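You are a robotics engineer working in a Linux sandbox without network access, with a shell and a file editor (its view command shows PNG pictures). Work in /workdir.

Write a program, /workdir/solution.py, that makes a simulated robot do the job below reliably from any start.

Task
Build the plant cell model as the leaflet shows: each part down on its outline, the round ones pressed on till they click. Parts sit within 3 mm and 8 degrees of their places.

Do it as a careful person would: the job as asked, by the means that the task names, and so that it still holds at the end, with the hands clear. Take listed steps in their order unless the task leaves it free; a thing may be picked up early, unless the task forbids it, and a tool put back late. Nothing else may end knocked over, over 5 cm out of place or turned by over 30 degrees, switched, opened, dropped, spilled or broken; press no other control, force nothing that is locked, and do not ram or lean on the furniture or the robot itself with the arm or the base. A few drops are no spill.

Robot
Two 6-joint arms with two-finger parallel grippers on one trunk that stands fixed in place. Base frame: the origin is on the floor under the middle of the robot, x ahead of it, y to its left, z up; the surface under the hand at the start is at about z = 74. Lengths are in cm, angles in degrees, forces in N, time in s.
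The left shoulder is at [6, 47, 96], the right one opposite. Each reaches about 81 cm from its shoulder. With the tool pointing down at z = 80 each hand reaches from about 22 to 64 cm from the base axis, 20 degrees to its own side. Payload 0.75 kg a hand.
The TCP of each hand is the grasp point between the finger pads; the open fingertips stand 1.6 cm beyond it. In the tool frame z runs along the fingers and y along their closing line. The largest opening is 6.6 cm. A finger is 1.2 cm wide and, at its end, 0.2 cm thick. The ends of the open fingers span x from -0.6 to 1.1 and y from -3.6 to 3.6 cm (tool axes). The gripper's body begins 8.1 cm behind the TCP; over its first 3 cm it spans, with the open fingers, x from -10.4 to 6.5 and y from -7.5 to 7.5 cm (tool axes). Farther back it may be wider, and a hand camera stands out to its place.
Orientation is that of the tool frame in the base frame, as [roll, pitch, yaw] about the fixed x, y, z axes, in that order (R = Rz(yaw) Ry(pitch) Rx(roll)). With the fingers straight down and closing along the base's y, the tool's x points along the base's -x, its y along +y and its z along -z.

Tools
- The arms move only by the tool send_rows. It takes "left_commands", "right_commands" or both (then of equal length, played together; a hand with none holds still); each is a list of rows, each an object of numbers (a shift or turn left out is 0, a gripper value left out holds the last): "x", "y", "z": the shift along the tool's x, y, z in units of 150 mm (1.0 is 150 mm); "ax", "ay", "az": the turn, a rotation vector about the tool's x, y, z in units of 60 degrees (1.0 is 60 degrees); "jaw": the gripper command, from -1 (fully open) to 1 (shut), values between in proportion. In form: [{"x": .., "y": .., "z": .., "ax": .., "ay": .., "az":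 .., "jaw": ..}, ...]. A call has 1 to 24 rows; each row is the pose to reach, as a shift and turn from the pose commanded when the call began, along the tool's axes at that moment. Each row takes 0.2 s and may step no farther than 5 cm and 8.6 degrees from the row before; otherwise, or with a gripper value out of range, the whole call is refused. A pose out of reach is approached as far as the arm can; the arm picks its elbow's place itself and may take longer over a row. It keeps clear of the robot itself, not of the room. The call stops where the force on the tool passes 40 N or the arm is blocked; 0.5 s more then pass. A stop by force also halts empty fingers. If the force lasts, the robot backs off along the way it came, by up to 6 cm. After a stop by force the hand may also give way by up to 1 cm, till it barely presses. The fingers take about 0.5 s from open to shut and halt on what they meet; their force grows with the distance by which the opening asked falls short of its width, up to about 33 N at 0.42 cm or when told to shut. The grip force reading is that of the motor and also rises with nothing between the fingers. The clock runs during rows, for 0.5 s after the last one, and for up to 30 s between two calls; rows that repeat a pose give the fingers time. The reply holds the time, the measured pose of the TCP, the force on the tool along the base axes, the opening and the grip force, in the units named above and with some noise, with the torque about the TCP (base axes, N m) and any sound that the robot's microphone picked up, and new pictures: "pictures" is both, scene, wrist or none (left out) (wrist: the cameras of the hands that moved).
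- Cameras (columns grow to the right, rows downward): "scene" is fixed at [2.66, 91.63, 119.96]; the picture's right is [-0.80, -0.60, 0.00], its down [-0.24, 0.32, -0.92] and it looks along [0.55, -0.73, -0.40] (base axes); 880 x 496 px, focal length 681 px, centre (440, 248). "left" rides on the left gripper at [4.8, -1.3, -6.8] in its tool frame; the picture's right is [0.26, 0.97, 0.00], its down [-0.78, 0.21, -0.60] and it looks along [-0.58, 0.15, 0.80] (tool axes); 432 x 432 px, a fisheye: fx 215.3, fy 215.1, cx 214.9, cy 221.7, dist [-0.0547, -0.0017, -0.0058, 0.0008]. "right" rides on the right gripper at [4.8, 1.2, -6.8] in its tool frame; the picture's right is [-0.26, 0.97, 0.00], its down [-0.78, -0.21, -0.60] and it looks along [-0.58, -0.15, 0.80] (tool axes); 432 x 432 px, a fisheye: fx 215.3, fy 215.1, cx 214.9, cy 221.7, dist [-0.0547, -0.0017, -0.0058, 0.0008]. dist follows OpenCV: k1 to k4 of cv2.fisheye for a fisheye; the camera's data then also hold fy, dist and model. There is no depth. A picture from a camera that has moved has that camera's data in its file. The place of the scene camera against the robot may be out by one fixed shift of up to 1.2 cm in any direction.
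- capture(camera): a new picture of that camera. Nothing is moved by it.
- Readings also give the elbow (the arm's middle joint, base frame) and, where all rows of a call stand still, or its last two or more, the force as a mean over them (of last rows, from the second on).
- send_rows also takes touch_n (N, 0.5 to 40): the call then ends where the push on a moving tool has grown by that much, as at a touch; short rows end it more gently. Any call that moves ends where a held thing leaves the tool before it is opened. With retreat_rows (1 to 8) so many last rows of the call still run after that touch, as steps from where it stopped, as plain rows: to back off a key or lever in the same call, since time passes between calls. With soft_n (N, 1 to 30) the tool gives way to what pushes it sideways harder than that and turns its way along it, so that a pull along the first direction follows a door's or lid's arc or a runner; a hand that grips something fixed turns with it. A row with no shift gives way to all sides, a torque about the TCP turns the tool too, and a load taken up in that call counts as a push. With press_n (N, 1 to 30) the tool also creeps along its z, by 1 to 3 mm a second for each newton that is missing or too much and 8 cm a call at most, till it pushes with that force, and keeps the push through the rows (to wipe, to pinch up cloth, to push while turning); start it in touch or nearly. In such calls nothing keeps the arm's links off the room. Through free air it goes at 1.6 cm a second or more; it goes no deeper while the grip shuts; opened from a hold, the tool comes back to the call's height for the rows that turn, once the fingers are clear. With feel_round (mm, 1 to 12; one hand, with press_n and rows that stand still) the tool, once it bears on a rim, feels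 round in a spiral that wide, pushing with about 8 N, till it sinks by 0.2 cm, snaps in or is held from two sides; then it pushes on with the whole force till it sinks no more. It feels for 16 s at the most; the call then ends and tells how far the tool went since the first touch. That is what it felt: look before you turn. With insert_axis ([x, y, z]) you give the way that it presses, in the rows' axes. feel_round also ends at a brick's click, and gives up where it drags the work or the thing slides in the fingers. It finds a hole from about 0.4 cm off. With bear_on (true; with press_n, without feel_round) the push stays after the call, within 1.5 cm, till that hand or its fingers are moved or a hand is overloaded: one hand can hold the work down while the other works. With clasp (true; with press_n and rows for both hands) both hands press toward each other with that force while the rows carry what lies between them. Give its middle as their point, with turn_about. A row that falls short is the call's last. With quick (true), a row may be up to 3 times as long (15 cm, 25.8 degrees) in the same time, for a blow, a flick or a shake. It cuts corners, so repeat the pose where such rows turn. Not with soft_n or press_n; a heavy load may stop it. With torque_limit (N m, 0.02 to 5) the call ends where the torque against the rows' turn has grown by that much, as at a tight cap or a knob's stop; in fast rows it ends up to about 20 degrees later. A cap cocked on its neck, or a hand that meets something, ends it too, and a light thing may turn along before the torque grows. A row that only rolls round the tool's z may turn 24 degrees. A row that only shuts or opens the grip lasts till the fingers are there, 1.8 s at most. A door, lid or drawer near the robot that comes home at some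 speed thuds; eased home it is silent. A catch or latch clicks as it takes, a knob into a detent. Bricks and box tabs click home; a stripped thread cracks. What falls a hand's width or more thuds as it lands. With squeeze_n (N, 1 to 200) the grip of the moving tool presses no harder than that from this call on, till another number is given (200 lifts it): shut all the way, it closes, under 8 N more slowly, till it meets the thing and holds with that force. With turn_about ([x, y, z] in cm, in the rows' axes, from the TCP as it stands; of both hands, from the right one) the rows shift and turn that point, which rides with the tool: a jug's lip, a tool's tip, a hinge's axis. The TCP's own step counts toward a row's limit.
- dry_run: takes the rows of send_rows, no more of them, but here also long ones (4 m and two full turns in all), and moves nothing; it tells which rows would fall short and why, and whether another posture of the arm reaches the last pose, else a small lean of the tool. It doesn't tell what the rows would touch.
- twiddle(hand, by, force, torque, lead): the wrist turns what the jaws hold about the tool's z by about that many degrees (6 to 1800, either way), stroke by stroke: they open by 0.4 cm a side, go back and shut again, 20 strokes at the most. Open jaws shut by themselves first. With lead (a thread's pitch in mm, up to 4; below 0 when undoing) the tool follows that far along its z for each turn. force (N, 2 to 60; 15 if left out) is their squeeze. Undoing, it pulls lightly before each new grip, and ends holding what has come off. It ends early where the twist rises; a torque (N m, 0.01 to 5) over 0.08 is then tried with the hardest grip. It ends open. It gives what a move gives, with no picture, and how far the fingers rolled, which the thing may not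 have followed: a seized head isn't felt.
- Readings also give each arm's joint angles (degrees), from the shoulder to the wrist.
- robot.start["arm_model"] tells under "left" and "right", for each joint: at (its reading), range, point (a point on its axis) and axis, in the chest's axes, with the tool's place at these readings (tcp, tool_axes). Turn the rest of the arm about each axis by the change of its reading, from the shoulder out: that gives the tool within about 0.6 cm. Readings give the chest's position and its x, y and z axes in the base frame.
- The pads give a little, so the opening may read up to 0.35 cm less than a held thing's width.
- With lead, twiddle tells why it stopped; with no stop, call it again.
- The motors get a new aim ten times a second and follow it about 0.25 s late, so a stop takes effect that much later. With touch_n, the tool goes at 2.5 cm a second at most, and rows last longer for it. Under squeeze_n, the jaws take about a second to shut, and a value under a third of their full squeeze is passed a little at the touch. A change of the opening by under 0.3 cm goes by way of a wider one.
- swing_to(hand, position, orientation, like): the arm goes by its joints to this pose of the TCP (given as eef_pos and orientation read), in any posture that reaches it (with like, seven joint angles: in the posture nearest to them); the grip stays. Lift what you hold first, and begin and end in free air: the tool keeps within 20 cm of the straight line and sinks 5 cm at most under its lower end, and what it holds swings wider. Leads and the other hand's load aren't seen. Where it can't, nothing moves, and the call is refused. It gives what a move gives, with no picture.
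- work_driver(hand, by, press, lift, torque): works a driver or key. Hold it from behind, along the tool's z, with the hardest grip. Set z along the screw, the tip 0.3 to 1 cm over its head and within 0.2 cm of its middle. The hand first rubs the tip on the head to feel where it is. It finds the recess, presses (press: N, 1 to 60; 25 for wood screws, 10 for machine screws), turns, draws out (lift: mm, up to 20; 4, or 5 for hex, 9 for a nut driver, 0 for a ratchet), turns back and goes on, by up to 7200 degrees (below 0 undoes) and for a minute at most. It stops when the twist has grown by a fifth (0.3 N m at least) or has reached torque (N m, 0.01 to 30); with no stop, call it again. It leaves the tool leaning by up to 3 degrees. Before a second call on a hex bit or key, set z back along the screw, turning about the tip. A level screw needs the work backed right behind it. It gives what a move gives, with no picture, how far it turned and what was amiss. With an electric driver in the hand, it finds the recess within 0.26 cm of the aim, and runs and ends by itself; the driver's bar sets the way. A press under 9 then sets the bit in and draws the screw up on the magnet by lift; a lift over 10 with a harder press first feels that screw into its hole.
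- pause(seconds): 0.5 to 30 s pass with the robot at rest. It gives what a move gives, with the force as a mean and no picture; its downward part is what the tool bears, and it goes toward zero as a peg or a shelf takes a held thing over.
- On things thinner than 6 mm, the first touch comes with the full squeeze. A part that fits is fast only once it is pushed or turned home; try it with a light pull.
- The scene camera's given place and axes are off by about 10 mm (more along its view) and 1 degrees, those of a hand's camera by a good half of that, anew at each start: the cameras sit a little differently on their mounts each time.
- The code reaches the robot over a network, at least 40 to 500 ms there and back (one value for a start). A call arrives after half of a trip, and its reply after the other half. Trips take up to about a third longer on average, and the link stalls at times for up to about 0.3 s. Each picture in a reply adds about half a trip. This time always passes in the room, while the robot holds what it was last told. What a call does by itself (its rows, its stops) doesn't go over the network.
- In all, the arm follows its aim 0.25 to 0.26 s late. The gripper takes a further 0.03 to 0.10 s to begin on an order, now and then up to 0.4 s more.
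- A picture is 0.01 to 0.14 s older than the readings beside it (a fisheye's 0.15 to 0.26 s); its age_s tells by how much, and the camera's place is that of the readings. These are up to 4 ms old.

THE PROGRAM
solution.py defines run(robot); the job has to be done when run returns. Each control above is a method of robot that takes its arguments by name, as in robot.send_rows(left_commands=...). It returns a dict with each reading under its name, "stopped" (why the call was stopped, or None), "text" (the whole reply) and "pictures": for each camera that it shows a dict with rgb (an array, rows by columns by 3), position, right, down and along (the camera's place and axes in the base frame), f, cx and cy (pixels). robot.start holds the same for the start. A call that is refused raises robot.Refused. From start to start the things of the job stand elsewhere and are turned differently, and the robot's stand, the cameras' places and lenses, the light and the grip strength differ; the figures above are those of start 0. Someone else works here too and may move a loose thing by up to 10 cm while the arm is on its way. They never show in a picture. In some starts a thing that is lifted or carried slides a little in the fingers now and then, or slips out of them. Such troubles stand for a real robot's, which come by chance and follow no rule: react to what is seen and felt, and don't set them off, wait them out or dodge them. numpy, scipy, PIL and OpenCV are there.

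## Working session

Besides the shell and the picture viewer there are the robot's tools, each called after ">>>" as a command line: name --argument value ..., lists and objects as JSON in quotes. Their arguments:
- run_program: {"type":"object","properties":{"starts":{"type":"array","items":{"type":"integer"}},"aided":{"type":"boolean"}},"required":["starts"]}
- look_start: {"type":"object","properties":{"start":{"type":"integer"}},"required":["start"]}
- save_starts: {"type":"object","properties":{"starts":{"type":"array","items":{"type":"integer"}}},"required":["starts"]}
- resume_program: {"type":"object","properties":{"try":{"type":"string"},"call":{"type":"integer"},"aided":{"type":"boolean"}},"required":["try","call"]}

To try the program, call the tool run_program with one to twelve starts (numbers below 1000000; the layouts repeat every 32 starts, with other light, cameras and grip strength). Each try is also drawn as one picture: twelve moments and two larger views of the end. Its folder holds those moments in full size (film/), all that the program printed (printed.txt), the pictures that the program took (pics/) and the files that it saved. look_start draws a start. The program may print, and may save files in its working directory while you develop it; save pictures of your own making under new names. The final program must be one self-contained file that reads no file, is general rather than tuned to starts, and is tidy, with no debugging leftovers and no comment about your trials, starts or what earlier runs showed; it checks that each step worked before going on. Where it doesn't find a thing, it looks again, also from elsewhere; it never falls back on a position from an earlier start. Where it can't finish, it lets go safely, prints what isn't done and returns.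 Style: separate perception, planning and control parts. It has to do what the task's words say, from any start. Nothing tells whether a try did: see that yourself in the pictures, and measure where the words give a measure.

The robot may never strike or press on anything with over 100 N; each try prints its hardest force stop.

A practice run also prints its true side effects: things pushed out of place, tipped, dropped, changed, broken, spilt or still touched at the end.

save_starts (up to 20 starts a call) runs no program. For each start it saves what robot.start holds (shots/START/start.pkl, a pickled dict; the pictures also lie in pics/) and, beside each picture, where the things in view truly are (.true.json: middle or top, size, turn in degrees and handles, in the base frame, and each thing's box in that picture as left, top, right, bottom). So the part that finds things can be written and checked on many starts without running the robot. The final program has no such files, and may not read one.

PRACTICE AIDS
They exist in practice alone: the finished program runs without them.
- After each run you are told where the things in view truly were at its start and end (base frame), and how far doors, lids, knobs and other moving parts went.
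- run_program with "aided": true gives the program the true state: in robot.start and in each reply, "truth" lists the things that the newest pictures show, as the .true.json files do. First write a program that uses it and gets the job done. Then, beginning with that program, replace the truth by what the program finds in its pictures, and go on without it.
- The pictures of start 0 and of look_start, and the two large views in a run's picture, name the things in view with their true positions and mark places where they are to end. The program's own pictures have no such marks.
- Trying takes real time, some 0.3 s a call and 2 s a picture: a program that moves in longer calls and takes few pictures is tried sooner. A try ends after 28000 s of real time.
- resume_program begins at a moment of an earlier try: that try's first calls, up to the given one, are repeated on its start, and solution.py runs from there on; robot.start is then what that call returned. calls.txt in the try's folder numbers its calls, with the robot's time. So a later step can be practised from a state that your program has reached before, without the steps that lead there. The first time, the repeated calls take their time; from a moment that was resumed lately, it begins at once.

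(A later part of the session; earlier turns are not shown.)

```bash
cd /workdir; cat src/60_plan.py
```

```text
# ======================================================================
# Planning
# ======================================================================

TILTS = np.array([-20, -10, 0, 10, 15, 20, 25, 30, 35, 40, 45, 50, 55])
HEADINGS = np.arange(0, 360, 15)
HOP_COST = 3.0


class Obstacles:
    """Height maps of all that a hand must keep clear of, but for the part that it handles."""

    BODY = np.array([[x, y, -8.1] for x in (-10.4, -6, -2, 2.5, 6.5) for y in (-7, -3.5, 0, 3.5, 7)] + [[5.5, 0, -6.3]])
    FINGER = np.array([[x, y, Fingers.TIP - depth] for depth in (0, 0.6, 1.3, 2.2, 3.4, 4.8)
                       for x in (-0.17 - 0.36 * depth, 0.3, 0.82 + 0.2 * depth)
                       for y in (0.1 * depth, 0.18 + 0.44 * depth)])

    def __init__(self, bench, without=None):
        terrain = self.terrain = bench.terrain
        inside = -off_base(bench.base, terrain.points)
        self.kit = np.float32((FLOOR_Z + RIM_HEIGHT * (inside < RIM_WIDTH)) * (inside > 0))
        for part in bench.parts + bench.placed_parts:
            if part is not without:
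                terrain.paint(self.kit, part.footprint(), part.body[:, 2].max())
        self.kit_grown, self.terrain_grown = (cv2.dilate(heights, np.ones((15, 15)))
                                              for heights in (self.kit, terrain.heights))

    def _sinks(self, heights, tools, points):
        """How deep the points of each tool pose sink into a height map."""
        placed = points @ np.swapaxes(tools[..., :3, :3], -1, -2) + tools[..., None, :3, 3]
        return (self.terrain.at(heights, placed) - placed[..., 2]).max(-1)

    def _fingers(self, gap):
        finger = self.FINGER + (0, gap / 2, 0)
        return np.vstack([finger, finger * (1, -1, 1)])

    def cost(self, tools, gap=None):
        """The cost of coming near things with the hand's body and, given their gap, with its fingers."""
        checks = [(self.kit_grown, self.BODY, 0.8, 5), (self.terrain_grown, self.BODY, 0.5, 1)]
        if gap is not None:
            checks += [(self.kit, self._fingers(gap), 0, 10), (self.terrain.heights, self._fingers(gap), 0, 2)]
        return sum(weight * np.maximum(self._sinks(heights, tools, points) + margin, 0)
                   for heights, points, margin, weight in checks)

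    def headroom(self, tools, gap, load=np.zeros((0, 3))):
        """How far the hand, with the points of its load, stays above everything along a path of tool poses."""
        points = np.vstack([self.BODY, self._fingers(gap), load])
        return -self._sinks(np.maximum(self.kit_grown, self.terrain_grown), tools, points).max()

    def free_spots(self, radius, keep_clear=None):
        """Places on bare, level ground with that much room all round."""
        terrain, taken = self.terrain, np.float32(self.kit > 0)
        if keep_clear is not None:
            terrain.paint(taken, keep_clear, 1)
        free = (terrain.depth_within(terrain.level) > radius + 1) & (terrain.depth_within(taken == 0) > radius + 2.5)
        spots = np.dstack([terrain.points[..., :2], terrain.heights])
        return spots[::8, ::8][free[::8, ::8]]


def strain(kinematics, tools):
    """The cost of an arm's posture at tool poses and just above them; infinite where it can't work."""
    costs = []
    for poses in (tools, raised(tools, 4)):
        joints, stretch = kinematics.inverse(poses), np.linalg.norm(kinematics.wrist(poses), axis=-1)
        roll, bend = abs(joints[..., 3]), joints[..., 4]
        leeway = np.minimum(joints - kinematics.limits[:, 0], kinematics.limits[:, 1] - joints)
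        fits = ((leeway > (5, 0.7, 5, 5, 5, 8)).all(-1) & (bend > 9) & (roll < 105)
                & (stretch < kinematics.upper_arm + kinematics.forearm - 0.6))
        awkward = [np.maximum(stretch - 55, 0) / 4, np.maximum(32 - stretch, 0) / 6, roll / 100,
                   np.maximum(28 - bend, 0) / 14, np.maximum(60 - leeway[..., 5], 0) / 60,
                   np.maximum(5 - leeway[..., 1], 0) / 2]
        costs.append(np.where(fits, np.square(awkward).sum(0), np.inf))
    return np.maximum(*costs) + np.square(tilt_of(tools) / 35)


def strain_at_slot(kinematics, tools):
    """Fitting a part asks for a more upright hand than taking it."""
    return 1.5 * strain(kinematics, tools) + np.square(np.maximum(tilt_of(tools) - 22, 0) / 8)


def grips(height, headings, tilts):
    """Tool poses, in the frame of a thing's foot, that grip its middle with the fingertips at that height."""
    axes, angle = tool_axes(headings, tilts), np.radians(tilts)
    rise = height + (Fingers.TIP - GRIP_POINT[2]) * np.cos(angle) + 0.5 * abs(np.sin(angle))
    return frame(np.multiply.outer(rise, (0, 0, 1)) - axes @ GRIP_POINT, axes)


def width_across(kind, skew):
    """A part's width between fingers whose heading is skewed against its length."""
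    ring = oval(kind.length / 2, kind.width / 2, kind.power, 96)[0] @ level_axes(skew)
    return 2 * abs(ring[abs(ring[:, 0]) < 1.0, 1]).max()


def fitting_yaws(kind):
    return HEADINGS if kind.round else np.array([0, 180])


@dataclass
class Pick:
    """A way to take a part: the tool's pose in the part's frame, and how wide to open."""
    cost: float
    arm: object
    part: Part
    grip: np.ndarray
    gap: float


@dataclass
class Put:
    """A way to put a held part down: its pose in the room, on its slot or on a spot of the table."""
    cost: float
    pose: np.ndarray
    on_slot: bool


class Route:
    """The cheapest ways to bring a part to its slot, set down and taken anew on the way where one grip won't do.

    Costs are tabled by arm, by hold (across the part, or by its ends) and by the hand's tilt.
    """

    def __init__(self, arms, bench, slot, part=None, pull=None):
        """Given a pull of the base, the part is only taken out of its way."""
        kind = self.kind = slot.kind
        self.arms, self.pull = arms, pull
        self.obstacles = Obstacles(bench, without=part)
        self.goal = shifted(bench.base, (-pull.distance if pull else 0, 0, 0)) @ slot.pose
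        self.holds = (0,) if kind.round or kind.length > WIDEST_GAP - 0.8 else (0, 90)
        helds = inverse(grips(kind.grip_height, np.array(self.holds)[:, None], TILTS))
        self.direct = np.array([[self._cost_at_slot(arm, held).min(0) for held in helds] for arm in arms])

    @property
    def _goals(self):
        return self.goal @ frame(axes=level_axes(fitting_yaws(self.kind)))

    def _cost_at_slot(self, arm, helds):
        """For each way round that fits the slot, the cost of each of a stack of holds."""
        tools, by_ends = self._goals[:, None] @ inverse(helds), not self.kind.round and abs(helds[0, 1, 0]) > 0.7
        cost = strain_at_slot(arm.kinematics, tools) + 5 * by_ends
        gap = (self.kind.length if by_ends else self.kind.width) + 0.8
        return cost if self.pull else cost + self.obstacles.cost(tools, gap)

    def _cost_at_spots(self, arm, tools):
        cost = strain(arm.kinematics, tools)
        cost[cost < np.inf] += self.obstacles.cost(tools[cost < np.inf])
        return cost

    @staticmethod
    def _lean_cost(lean):
        """A part let go on the table at a slight lean settles by itself."""
        return np.where(abs(lean) <= 16, np.square(lean / 9), np.inf)

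    @cached_property
    def spots(self):
        return self.obstacles.free_spots(self.kind.length / 2, self.pull.swept if self.pull else None)

    @cached_property
    def _by_spots(self):
        """The cost to go of a part that lies at each spot in each yaw, and of a held one that is first set down."""
        tools = frame(self.spots)[:, None, None] @ grips(self.kind.grip_height, HEADINGS[:, None], TILTS)
        alike = len(fitting_yaws(self.kind))
        costs = np.array([self._cost_at_spots(arm, tools) for arm in self.arms])
        costs = costs.reshape(len(self.arms), len(self.spots), alike, len(HEADINGS) // alike, len(TILTS)).min(2)
        costs = np.stack([np.roll(costs, -hold // HEADINGS[1], 2) + hold / 90 for hold in self.holds], 1)
        held, leaning = self.direct, self._lean_cost(TILTS[:, None] - TILTS)
        for _ in range(3):
            lying = HOP_COST + (costs + np.minimum(held, self.direct)[:, :, None, None]).min((0, 1, 4))
            held = ((costs + lying[..., None]).min((2, 3), initial=np.inf)[:, :, None] + leaning).min(3)
        return np.tile(lying, alike), held

    def _picks(self, part, onward, short=0.0):
        """The best grips of each sort; a short grip takes the part nearer to the hand than its middle."""
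        kind = self.kind
        for skew in (0,) if kind.round else (0, -15, 15, -30, 30, -45, 45, 75, 90, 105):
            width, hold = width_across(kind, skew), int(skew > 45)
            choices = grips(kind.grip_height, skew + fitting_yaws(kind)[:, None], TILTS)
            choices = shifted(choices, short * unit(choices[..., :3, 0] * (1, 1, 0)))
            tools = part.pose @ choices
            for room, penalty in ((2.0, 0), (1.1, 0.7)) if width < WIDEST_GAP - 0.6 and hold < len(self.holds) else ():
                gap = min(width + room, WIDEST_GAP)
                extra = self.obstacles.cost(tools, gap) + penalty + hold + np.square((skew - 90 * hold) / 16)
                for arm, rest in zip(self.arms, onward):
                    cost = strain(arm.kinematics, tools) + extra + rest[hold]
                    yield Pick(cost.min(), arm, part, choices[best_of(cost)], gap)

    def pick(self, part, favourite=None):
        """The best way to take the part; the arm that is at work already is slightly favoured."""
        def cheapest(onward, short=0.0):
            return min(self._picks(part, onward, short), key=lambda pick: pick.cost - 0.3 * (pick.arm is favourite))

        if not self.pull:
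            pick = cheapest(self.direct)
            if pick.cost < self.direct.min() + HOP_COST + 1:
                return pick
        by_spot = self._by_spots[1]
        pick = cheapest(by_spot if self.pull else np.minimum(by_spot, self.direct))
        for short in np.linspace(0.3, 0.45 + (self.kind.length - self.kind.width) / 2, 3):
            if pick.cost == np.inf:
                pick = cheapest(by_spot, short)
        return pick

    def put(self, arm, held):
        """The best place for the part that an arm holds, with the pose held in its tool."""
        best = Put(np.inf, self.goal, True)
        if not self.pull:
            costs = self._cost_at_slot(arm, held[None])
            best = Put(costs.min(), self._goals[costs.argmin()], True)
        if best.cost < self.direct.min() + HOP_COST or not len(self.spots):
            return best
        for lean in (0, -6, 6, -11, 11, -16, 16):
            axes = turn(lean * held[1, :3])
            rest = frame((0, 0, -(SHAPES[self.kind].cloud @ axes[2]).min()), axes)
            poses = frame(self.spots[:, None], level_axes(HEADINGS)) @ rest
            costs = (self._cost_at_spots(arm, poses @ inverse(held)) + self._by_spots[0] + self._lean_cost(lean)
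                     + 0.02 * apart(poses, arm.tool))
            if costs.min() < best.cost:
                best = Put(costs.min(), poses[best_of(costs)], False)
        return best


def best_of(costs):
    return np.unravel_index(costs.argmin(), costs.shape)


@dataclass
class Pull:
    """A way to draw the cell base nearer by its rim; grip is the tool's pose in the base's frame."""
    cost: float
    distance: float
    arm: object = None
    grip: np.ndarray = None
    swept: np.ndarray = None
    blockers: list = ()


class PullPlanner:
    """Weighs drawing the cell base toward the robot, for slots that the arms reach only at a slant or not at all."""

    NEAREST = 23.0
    GAP = 2.6

    def __init__(self, arms, bench):
        self.arms, self.bench = arms, bench

    def _effort(self, base):
        """Roughly what the open slots would cost with the base at that pose."""
        total = 0
        for kind in KINDS:
            slots = [slot for slot in self.bench.open_slots if slot.kind == kind]
            if slots:
                costs = rough_costs(self.arms, base, slots, self.bench.loose(kind))
                total += costs[linear_sum_assignment(costs)].sum()
        return total

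    def _rim_grips(self):
        """Grips on the near rim, with a cost that grows with their distance from the line of the pull."""
        base = self.bench.base
        corners = np.c_[octagon(*np.subtract(BASE_HALF, RIM_WIDTH / 2), BASE_CORNER - 0.3 * RIM_WIDTH), np.zeros(8)]
        feet = np.array([frame(a + share * (b - a), level_axes(bearing(b - a)))
                         for a, b in zip(corners, np.roll(corners, -1, 0))
                         for share in np.linspace(0, 1, int(np.linalg.norm(b - a) / 1.3) + 1)[1:-1]])
        offsets = feet[:, :3, 3] @ base[:3, :3].T
        near = (offsets[:, 0] < 0) & (abs(offsets[:, 1]) < 6)
        choices = feet[near, None, None] @ grips(0.15, np.array([[0], [180]]), TILTS[TILTS <= 30])
        return choices, np.square(offsets[near, 1] / 2.5)[:, None, None] + self._crowding(base @ choices)

    def _crowding(self, tools):
        return Obstacles(replace(self.bench, parts=[])).cost(tools, self.GAP)

    def best(self):
        bench, terrain = self.bench, self.bench.terrain
        corners, (choices, grip_costs) = base_corners(bench.base), self._rim_grips()
        pulls = [Pull(self._effort(bench.base), 0.0)]
        for distance in np.arange(corners[:, 0].min() - self.NEAREST, 3, -2.0):
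            end = shifted(bench.base, (-distance, 0, 0))
            swept = np.vstack([corners, base_corners(end)])
            area = np.zeros(terrain.heights.shape, np.float32)
            terrain.paint(area, swept, 1)
            if (terrain.heights[area > 0] > TABLE_Z + 2).any():
                continue
            room = terrain.depth_within(area == 0)
            blockers = [part for part in bench.parts
                        if terrain.at(room, part.body).min() < 1.5 and off_base(bench.base, part.middle) > 0]
            effort = self._effort(end) + 1.3 * HOP_COST * (1 + len(blockers)) + 0.1 * distance
            for arm in self.arms:
                costs = grip_costs + np.maximum(*(strain(arm.kinematics, base @ choices) for base in (bench.base, end)))
                pulls.append(Pull(effort + costs.min(), distance, arm, choices[best_of(costs)], swept, blockers))
        return min(pulls, key=lambda pull: pull.cost)


def rough_costs(arms, base, slots, parts):
    """What each of some slots would cost with each of some parts of their kind, leaving obstacles aside."""
    def by_tilt(measure, pose):
        kind = slots[0].kind
        tools = pose @ grips(kind.grip_height, fitting_yaws(kind)[:, None], TILTS)
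        return np.array([measure(arm.kinematics, tools).min(0) for arm in arms])

    costs = np.zeros((len(slots), len(parts)))
    takes = [by_tilt(strain, part.pose) for part in parts]
    for row, slot in enumerate(slots):
        put = by_tilt(strain_at_slot, base @ slot.pose)
        for column, (part, take) in enumerate(zip(parts, takes)):
            reach = np.array([np.linalg.norm((part.middle - arm.kinematics.shoulder)[:2]) for arm in arms])
            by_spot = put.min(1) + 1.5 * HOP_COST + np.clip(reach - 50, 0, 25) / 3
            costs[row, column] = min((take + put).min(), by_spot.min(), 100)
    return costs


def choose_part(arms, bench, slot):
    """The loose part that suits a slot best, given the other open slots of its kind."""
    parts = bench.loose(slot.kind)
    slots = [slot] + [other for other in bench.open_slots if other.kind == slot.kind and other != slot]
    return parts[linear_sum_assignment(rough_costs(arms, bench.base, slots[:len(parts)], parts))[1][0]]
```

```bash
cd /workdir; cat src/80_skills.py src/90_main.py dev/trace.py
```

```text
# ======================================================================
# Control: looking round
# ======================================================================

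class Setback(Exception):
    """A step didn't work; what is known of the table has been brought up to date."""


class Hands:
    """Both arms at the table: one works while the other waits aside."""

    def __init__(self, robot):
        self.arms = [Arm(robot, "right"), Arm(robot, "left")]
        self.bench = Bench(level_frame(48, 0, FLOOR_Z, 0))
        self.tracker = BaseTracker()
        self.active = None

    @staticmethod
    def _parking(arm):
        return frame((30, 42 * arm.outward, 97), tool_axes(0))

    def wake(self):
        for arm in self.arms:
            arm.swing(raised(arm.tool, 2))
        self.active = self.arms[1]

    def park(self):
        if self.active:
            self.go(self.active, self._parking(self.active), WIDEST_GAP)
            self.active = None

    def go(self, arm, goal, gap=None, load=np.zeros((0, 3))):
        """Takes a hand to a pose, over all that is known to be in the way."""
        if arm is not self.active:
            self.park()
            self.active = arm
        height = 85.0
        if self.bench.terrain:
            height = max(min(arm.tool[2, 3], goal[2, 3]), 80.0)
            path = arm.arc(*(raised(end, max(height - end[2, 3], 0)) for end in (arm.tool, goal)))
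            path[:, 2, 3] = height
            height += np.clip(1.3 - Obstacles(self.bench).headroom(path, gap or arm.gap, load), 0, 12)
        if not arm.travel(goal, height, gap):
            raise Setback(arm.stopped)

    def look(self, arm):
        return arm.shoot().view(self.bench.base)

    def see_base(self, view):
        """The base's pose as a view shows it, or None."""
        fit = self.tracker.locate(view, self.bench.covered)
        if fit is None:
            return None
        view.base = self.bench.base = levelled(view.pose @ fit.pose, FLOOR_Z)
        return view.pose @ fit.pose

    def look_at(self, point, height=88.0, swivel=0.0, arm=None):
        """A view of a point on the table, from as near above it as an arm comes."""
        arm = arm or self.arms[int(point[1] > 0)]
        heading = arm.heading_to(point)
        for back in range(0, 40, 2):
            tool = frame((*(point - back * heading_vector(heading))[:2], height), tool_axes(heading + swivel, min(back, 20)))
            if strain(arm.kinematics, tool) < 4:
                break
        self.go(arm, tool)
        return self.look(arm)


class Survey:
    """Finds the cell base, calibrates both arms on it, and maps the table."""

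    STATIONS = ((38, 10, -15), (54, 22, 10), (62, 44, 10), (38, 46, -15))
    CALIBRATION_VIEWS = ((-70, 0, 84), (0, 0, 90), (0, 30, 85), (100, 0, 84), (150, -20, 86))

    def __init__(self, hands):
        self.hands, self.bench = hands, hands.bench
        self.calibration = Calibration([arm.model for arm in hands.arms])

    def _tour(self, arm, height=95.0, heading=0.0):
        for x, y, tilt in self.STATIONS:
            self.hands.go(arm, frame((x, y * arm.outward, height), tool_axes(heading * arm.outward, tilt)))
            yield arm.shoot()

    def _find_base(self, shots):
        return any(self.hands.see_base(shot.view(self.bench.base)) is not None for shot in shots)

    def _calibrate(self, arm):
        """Sights the base in several postures of the arm."""
        for swivel, tilt, height in self.CALIBRATION_VIEWS:
            heading = arm.heading_to(self.bench.base[:3, 3])
            tool = frame((*self.bench.base[:2, 3], height), tool_axes(heading + swivel * arm.outward, tilt))
            tool = shifted(tool, -4 * heading_vector(heading))
            while np.linalg.norm(arm.kinematics.wrist(tool)) > 57:
                tool = shifted(tool, -heading_vector(heading))
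            self.hands.go(arm, tool)
            shot = arm.shoot()
            fit = self.hands.tracker.locate(shot.view(self.bench.base))
            if fit and fit.outline_hits > 100:
                if apart(arm.model.camera(shot.joints) @ fit.pose, self.bench.base) > 3.5:
                    self.calibration.note_base_moved()
                self.calibration.add_sight(arm.model, shot.joints, fit.pose)
                self.calibration.solve()
                self.bench.base = levelled(arm.model.camera(shot.joints) @ fit.pose, FLOOR_Z)

    def run(self):
        right, left = self.hands.arms
        shots = list(self._tour(right)) + list(self._tour(left))
        others = (shot for heading in (-35, 35) for arm in (left, right) for shot in self._tour(arm, 90, heading))
        if not self._find_base(itertools.chain(shots, others)):
            raise Setback("the cell base wasn't found")
        for arm in (left, right):
            self._calibrate(arm)
        views = [shot.view(self.bench.base) for shot in shots]
        for view in views:
            self.bench.update(view)
        self.bench.terrain = Terrain(views, self.bench.base, self.bench.loose_parts)

    def look_for(self, kind):
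        """Looks the table over until a loose part of that kind is seen."""
        for height, heading in ((92, -25), (88, 25)):
            for arm in sorted(self.hands.arms, key=lambda arm: arm is not self.hands.active):
                for shot in self._tour(arm, height, heading):
                    self.bench.update(shot.view(self.bench.base))
                    if any(part.sureness > 0.5 for part in self.bench.loose(kind)):
                        return


# ======================================================================
# Control: handling the parts
# ======================================================================

@dataclass
class Load:
    """A part in a hand, with its pose in the tool."""
    arm: Arm
    kind: Kind
    held: np.ndarray
    width: float

    @property
    def pose(self):
        return self.arm.tool @ self.held

    @property
    def points(self):
        return carry(self.held, SHAPES[self.kind].cloud[::4])

    @property
    def lost(self):
        return self.arm.gap < min(self.width - 0.7, 1.0 * self.kind.width - 0.7)

    def tool_for(self, pose):
        return pose @ inverse(self.held)


class Handling:
    """Taking, carrying, setting down and fitting one part; each step checks itself and raises Setback if it fails."""

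    ABOVE = 4.0
    HOVER = 1.15

    def __init__(self, hands):
        self.hands, self.bench = hands, hands.bench

    def take(self, pick):
        arm, part, kind = pick.arm, pick.part, pick.part.kind
        planned = part.pose
        self.hands.go(arm, raised(part.pose @ pick.grip, self.ABOVE), pick.gap)
        part.sureness = min(part.sureness, 0.55)
        self.bench.update(self.hands.look(arm), [kind])
        if part not in self.bench.parts or apart(part.pose, planned) > 1.5 or abs(yaw_of(inverse(planned) @ part.pose)) > 12:
            raise Setback(f"the {kind.name} isn't where it was")
        if apart(part.pose @ pick.grip, arm.tool) > 0.4:
            arm.move(raised(part.pose @ pick.grip, self.ABOVE - 1))
        self._surround(pick)
        arm.grip(0)
        return self._check_grip(pick)

    def _surround(self, pick):
        """Brings the open fingers down round the part, correcting by sight."""
        arm, part = pick.arm, pick.part
        for attempt in range(3):
            arm.move(part.pose @ pick.grip, step=1.0)
            pose, support = refit_standing(self.hands.look(arm), part.kind, part.pose, 0.7, (-6, 0, 6))
            if support < 0.4:
                break
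            part.move_to(pose)
            miss = abs(twist_of(inverse(part.pose @ pick.grip) @ arm.tool)[:3])
            if (miss < np.array([0.15, 0.25, 0.12 if part.kind.dome else 0.25]) * (1, 1.5, 2.5)[attempt]).all():
                return
        arm.move(raised(arm.tool, self.ABOVE))
        raise Setback(f"the fingers didn't get round the {part.kind.name}")

    def _check_grip(self, pick):
        arm, part, kind = pick.arm, pick.part, pick.part.kind
        if kind.width - 0.6 < arm.gap < pick.gap - 0.3:
            guess = arm.tool @ frame(carry(inverse(arm.tool), part.pose[:3, 3]) * (1, 0, 1), (inverse(arm.tool) @ part.pose)[:3, :3])
            skew = wrap(bearing(-pick.grip[:2, 0]), 90)
            yaws = np.arange(min(skew, 0) - 8, max(skew, 0) + 9, 4)
            pose, support = refit_standing(self.hands.look(arm), kind, guess, 0.5, yaws)
            if support > 0.4:
                self.bench.parts.remove(part)
                return Load(arm, kind, inverse(arm.tool) @ pose, arm.gap)
        arm.grip(pick.gap)
        arm.move(raised(arm.tool, self.ABOVE))
        raise Setback(f"the grip on the {kind.name} didn't hold")

    def carry(self, load, pose):
        try:
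            self.hands.go(load.arm, load.tool_for(pose), load=load.points)
        finally:
            self._check_load(load)

    def _check_load(self, load):
        if load.lost or "left the tool" in (load.arm.stopped or ""):
            self.bench.parts.append(Part(load.kind, levelled(load.pose, TABLE_Z), 0.5))
            raise Setback(f"the {load.kind.name} slipped out")

    def release(self, load):
        arm = load.arm
        arm.push(0)
        arm.grip(min(arm.gap + 1.1, WIDEST_GAP))
        arm.move(raised(arm.tool, self.ABOVE))

    def set_down(self, load, pose):
        self.carry(load, raised(pose, 1.5))
        load.arm.move(load.tool_for(raised(pose, -0.3)), step=0.5)
        self.bench.parts.append(Part(load.kind, levelled(load.pose, SHAPES[load.kind].lowest(pose))))
        self.release(load)

    def _sight_slot(self, load, place):
        """Looks at the base and the held part; gives the pose in the room of a place on the base."""
        view = self.hands.look(load.arm)
        base = self.hands.see_base(view)
        load.held, support = refit_held(view, load.kind, load.held)
        if base is None:
            raise Setback("the cell base isn't in sight")
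        return base @ place

    def fit(self, load, slot, pose):
        arm, place = load.arm, inverse(self.bench.base) @ pose
        self.carry(load, raised(pose, 3.2))
        goal = self._sight_slot(load, place)
        arm.sounds.clear()
        for attempt in range(4):
            for _ in range(3):
                arm.move(load.tool_for(raised(goal, self.HOVER)), step=0.8)
                self._check_load(load)
                goal = self._sight_slot(load, place)
                if apart(load.pose, goal) < 0.12:
                    break
            arm.move(load.tool_for(raised(goal, -0.2)), step=0.3)
            if self._press_home(load, goal):
                break
            arm.push(0)
        self.release(load)
        self._check_slot(arm, slot)

    def _press_home(self, load, goal):
        arm = load.arm
        for force in (4, 10, 18, 28) if load.kind.round else (4,):
            if "snap" in arm.sounds:
                return True
            arm.push(force)
            if load.pose[2, 3] - goal[2, 3] > 0.45:
                return False
        return "snap" in arm.sounds or not load.kind.round

    def _check_slot(self, arm, slot):
        self.bench.placed.append(slot)
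        view = self.hands.look(arm)
        base = self.hands.see_base(view)
        goal = (self.bench.base if base is None else base) @ slot.pose
        pose, support = refit_standing(view, slot.kind, goal, 0.6, (-8, -4, 0, 4, 8))
        miss = twist_of(inverse(goal) @ pose)
        if support < 0.5 or np.linalg.norm(miss[:2]) > 0.3 or abs(miss[2]) > 0.35:
            self.bench.placed.remove(slot)
            self.bench.parts.append(Part(slot.kind, pose, 0.5))
            raise Setback(f"the {slot.kind.name} doesn't sit on its outline")

    def pull_base(self, pull):
        arm = pull.arm
        self.hands.go(arm, raised(self.bench.base @ pull.grip, self.ABOVE), PullPlanner.GAP)
        start = self.bench.base
        base = self.hands.see_base(self.hands.look(arm))
        if base is None or apart(base, start) > 1.5:
            raise Setback("the cell base isn't where it was")
        arm.move(raised(base @ pull.grip, 2))
        arm.move(base @ pull.grip, step=0.7)
        arm.grip(0)
        if arm.gap > RIM_WIDTH - 0.5:
            grip = inverse(self.bench.base) @ arm.tool
            arm.move(shifted(arm.tool, (-pull.distance, 0, 0)), step=1.0)
            self.bench.base = levelled(arm.tool @ inverse(grip), FLOOR_Z)
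        arm.push(0)
        arm.grip(PullPlanner.GAP)
        arm.move(raised(arm.tool, self.ABOVE + 3))
        self.hands.see_base(self.hands.look(arm))
        if self.bench.base[0, 3] > start[0, 3] - pull.distance + 3:
            raise Setback("the cell base didn't come along")


# ======================================================================
# The job
# ======================================================================

class Builder:
    """Goes through the leaflet's steps, trying each one anew after a setback."""

    TRIES = 8

    def __init__(self, robot):
        self.hands = Hands(robot)
        self.arms, self.bench = self.hands.arms, self.hands.bench
        self.survey, self.handling = Survey(self.hands), Handling(self.hands)

    def _persist(self, step, *arguments):
        for _ in range(self.TRIES):
            try:
                return step(*arguments)
            except Setback as setback:
                last = setback
        raise last

    def _move_part(self, part, slot, pull=None):
        """Takes a part once, and puts it on its slot or at least nearer to that."""
        route = Route(self.arms, self.bench, slot, part, pull)
        pick = route.pick(part, self.hands.active)
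        if pick.cost == np.inf:
            raise Setback(f"the {part.kind.name} is out of reach")
        load = self.handling.take(pick)
        put = route.put(load.arm, load.held)
        if put.on_slot:
            self.handling.fit(load, slot, put.pose)
        else:
            self.handling.set_down(load, put.pose)

    def _bring_base_in_reach(self):
        pull = PullPlanner(self.arms, self.bench).best()
        if not pull.distance:
            return
        for part in pull.blockers:
            slots = [slot for slot in self.bench.open_slots if slot.kind == part.kind]
            self._move_part(part, min(slots, key=lambda slot: apart(self.bench.base @ slot.pose, part.pose)), pull)
        self.handling.pull_base(pull)

    def _fill(self, slot):
        for _ in range(4):
            if not self.bench.loose(slot.kind):
                self.survey.look_for(slot.kind)
            if not self.bench.loose(slot.kind):
                raise Setback(f"no {slot.kind.name} was found")
            self._move_part(choose_part(self.arms, self.bench, slot), slot)
            if slot in self.bench.placed:
                return
        raise Setback(f"the {slot.kind.name} didn't get to its place")

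    def build(self):
        self.hands.wake()
        self.survey.run()
        self._persist(self._bring_base_in_reach)
        for slot in SLOTS:
            self._persist(self._fill, slot)
        self.hands.park()


def run(robot):
    try:
        Builder(robot).build()
    except Setback as setback:
        print("Not done:", setback)
# ---- development only ----
import pickle, time, traceback
np.set_printoptions(precision=2,suppress=True,linewidth=220)
class Rec:
    def __init__(s,robot): s._r=robot; s.start=robot.start; s.Refused=robot.Refused; s.f=open('log.txt','w',buffering=1); s.truth=robot.start.get('truth'); s.t0=time.time(); s.clock=0; s.n=0; s.calls=[]; s.views=[]; s.last={}
    def __getattr__(s,n):
        f=getattr(s._r,n)
        def g(**k):
            r=f(**k); s.n+=1; s.clock=r.get('clock',s.clock)
            if n!='capture': s.last=r
            s.calls.append((n,k,{a:b for a,b in r.items() if a not in('pictures','text')}))
            if n=='capture': s.truth=r.get('truth')
            if r.get('stopped') or r.get('heard'): s.p('   !',n,r.get('stopped') or '',r.get('heard') or '')
            return r
        return g
    def p(s,*a): print(f'{s.n:4d} {s.clock:4.0f}',*a,file=s.f)
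R=None; BLD=None
def _wrap(owner,name,before=None,after=None):
    f=owner[name] if isinstance(owner,dict) else getattr(owner,name)
    def g(*a,**k):
        if before: before(*a,**k)
        try: r=f(*a,**k)
        except Setback as e:
            if not hasattr(e,'told'): e.told=1; R.p('SETBACK',name,e)
            raise
        if after: after(r,*a,**k)
        return r
    if isinstance(owner,dict): owner[name]=g
    else: setattr(owner,name,g)
def _pose(T): return f"({T[0,3]:.1f},{T[1,3]:.1f},{T[2,3]:.2f} y{yaw_of(T):.0f} l{lean_of(T):.0f})"
def _tool(T): return f"h{bearing(-T[:2,0]):.0f} t{tilt_of(T):.0f}"
def _true(kind,T):
    ts=[t for t in R.truth or [] if kind.name in t['name']]
    if not ts: return ''
    t=min(ts,key=lambda t:np.linalg.norm(np.array(t['centre'])-T[:3,3])); B=[b for b in R.truth if 'base' in b['name']]
    s=f"TRUE {t['centre'][:2]} z{t['foot_top_z'][0]} y{t['yaw']:.0f} l{t['tilt']}"
    if B:
        c=carry(inverse(level_frame(*B[0]['centre'][:2],76,B[0]['yaw'])),t['centre']); sl=min([x for x in SLOTS if x.kind==kind],key=lambda x:np.hypot(x.x-c[0],x.y-c[1]))
        if np.hypot(sl.x-c[0],sl.y-c[1])<3: s+=f" slot{c[:2]-(sl.x,sl.y)} {wrap(t['yaw']-B[0]['yaw']-sl.yaw,180):.0f}"
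    return s
def _shot(r,arm):
    import inspect
    R.views.append(dict(n=R.n,h=arm.side,rgb=r.rgb,joints=r.joints,gap=r.gap,values=arm.model.values.copy(),given=arm.model.given_mount,base=BLD.bench.base.copy(),placed=BLD.bench.covered,truth=R.truth,by=[f.function for f in inspect.stack(0)[1:9] if f.function not in('g','look')][:3],notes=[]))
def _note(*a): R.views[-1]['notes'].append(a)
_wrap(Arm,'shoot',after=_shot)
def _survey(r,s):
    R.p('base',_pose(s.bench.base),'sights',len(s.calibration.sights),'worst',np.sort(abs(s.calibration._misses(np.concatenate([m.values for m in s.calibration.models]))))[-3:])
    for k in KINDS: R.p('  ',k.name[:6],*[f"{_pose(p.pose)}{p.sureness:.2f}" for p in s.bench.parts if p.kind==k])
_wrap(Survey,'run',after=_survey)
_wrap(Survey,'look_for',before=lambda s,k:R.p('LOOK FOR',k.name))
_wrap(PullPlanner,'best',after=lambda r,s:R.p('pull',round(r.distance,1),r.arm and r.arm.side,[p.kind.name for p in r.blockers]))
_wrap(Handling,'pull_base',after=lambda r,s,p:R.p('pulled',_pose(s.bench.base)))
_wrap(Handling,'take',before=lambda s,p:R.p('TAKE',p.part.kind.name,p.arm.side,_pose(p.part.pose),_tool(p.part.pose@p.grip),f"skew {wrap(bearing(-p.grip[:2,0]),180)*(not p.part.kind.round):.0f} gap {p.gap:.1f} cost {p.cost:.1f}"),after=lambda r,s,p:R.p('  held',r.held[:3,3],'gap',r.arm.gap))
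def _rs(r,v,kind,guess,*a): _note('standing',kind.name,guess,r[0],r[1]); R.p('    stand',R.views[-1]['by'][0][:9],twist_of(inverse(guess)@r[0])[[0,1,2,5]],f'{r[1]:.2f}',_pose(r[0]),_true(kind,r[0]))
_wrap(globals(),'refit_standing',after=_rs)
def _rh(r,v,kind,held): _note('held',kind.name,held,r[0],r[1]); R.p('    inhand',twist_of(inverse(held)@r[0]),f'{r[1]:.2f}')
_wrap(globals(),'refit_held',after=_rh)
def _loc(r,s,v,*a):
    if r is None: R.p('    NO BASE')
    else: _note('base',r.pose,r.outline_hits,r.rim_hits); R.fit=r
_wrap(BaseTracker,'locate',after=_loc)
_wrap(Handling,'_sight_slot',after=lambda r,s,l,p:R.p('    sight',twist_of(inverse(r)@l.pose),R.fit.outline_hits,R.fit.rim_hits))
_wrap(Handling,'fit',before=lambda s,l,sl,p:R.p('FIT',SLOTS.index(sl),_tool(l.tool_for(p))),after=lambda r,s,l,sl,p:R.p('  OK',SLOTS.index(sl)))
_wrap(Handling,'set_down',before=lambda s,l,p:R.p('SET',_pose(p),_tool(l.tool_for(p))))
_wrap(Handling,'_press_home',before=lambda s,l,g:R.p('    down',twist_of(inverse(g)@l.pose)),after=lambda r,s,l,g:R.p('    pressed',r,twist_of(inverse(g)@l.pose)[:3],R.last[l.arm.side+'_wrist_force']))
for _n in('_fill','_move_part','_bring_base_in_reach'): _wrap(Builder,_n)
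_wrap(Builder,'build',before=lambda s:globals().__setitem__('BLD',s))
_run=run
def run(robot):
    global R
    R=Rec(robot)
    try: _run(R)
    except BaseException: R.p(traceback.format_exc()); print('CRASH')
    finally:
        R.p('END placed',len(BLD.bench.placed),'real',round(time.time()-R.t0),'cpu',round(time.process_time()),'pics',len(R.views))
        st={k:v for k,v in robot.start.items()}
        pickle.dump(dict(start=st,views=R.views,calls=R.calls),open('rec.pkl','wb'))
```

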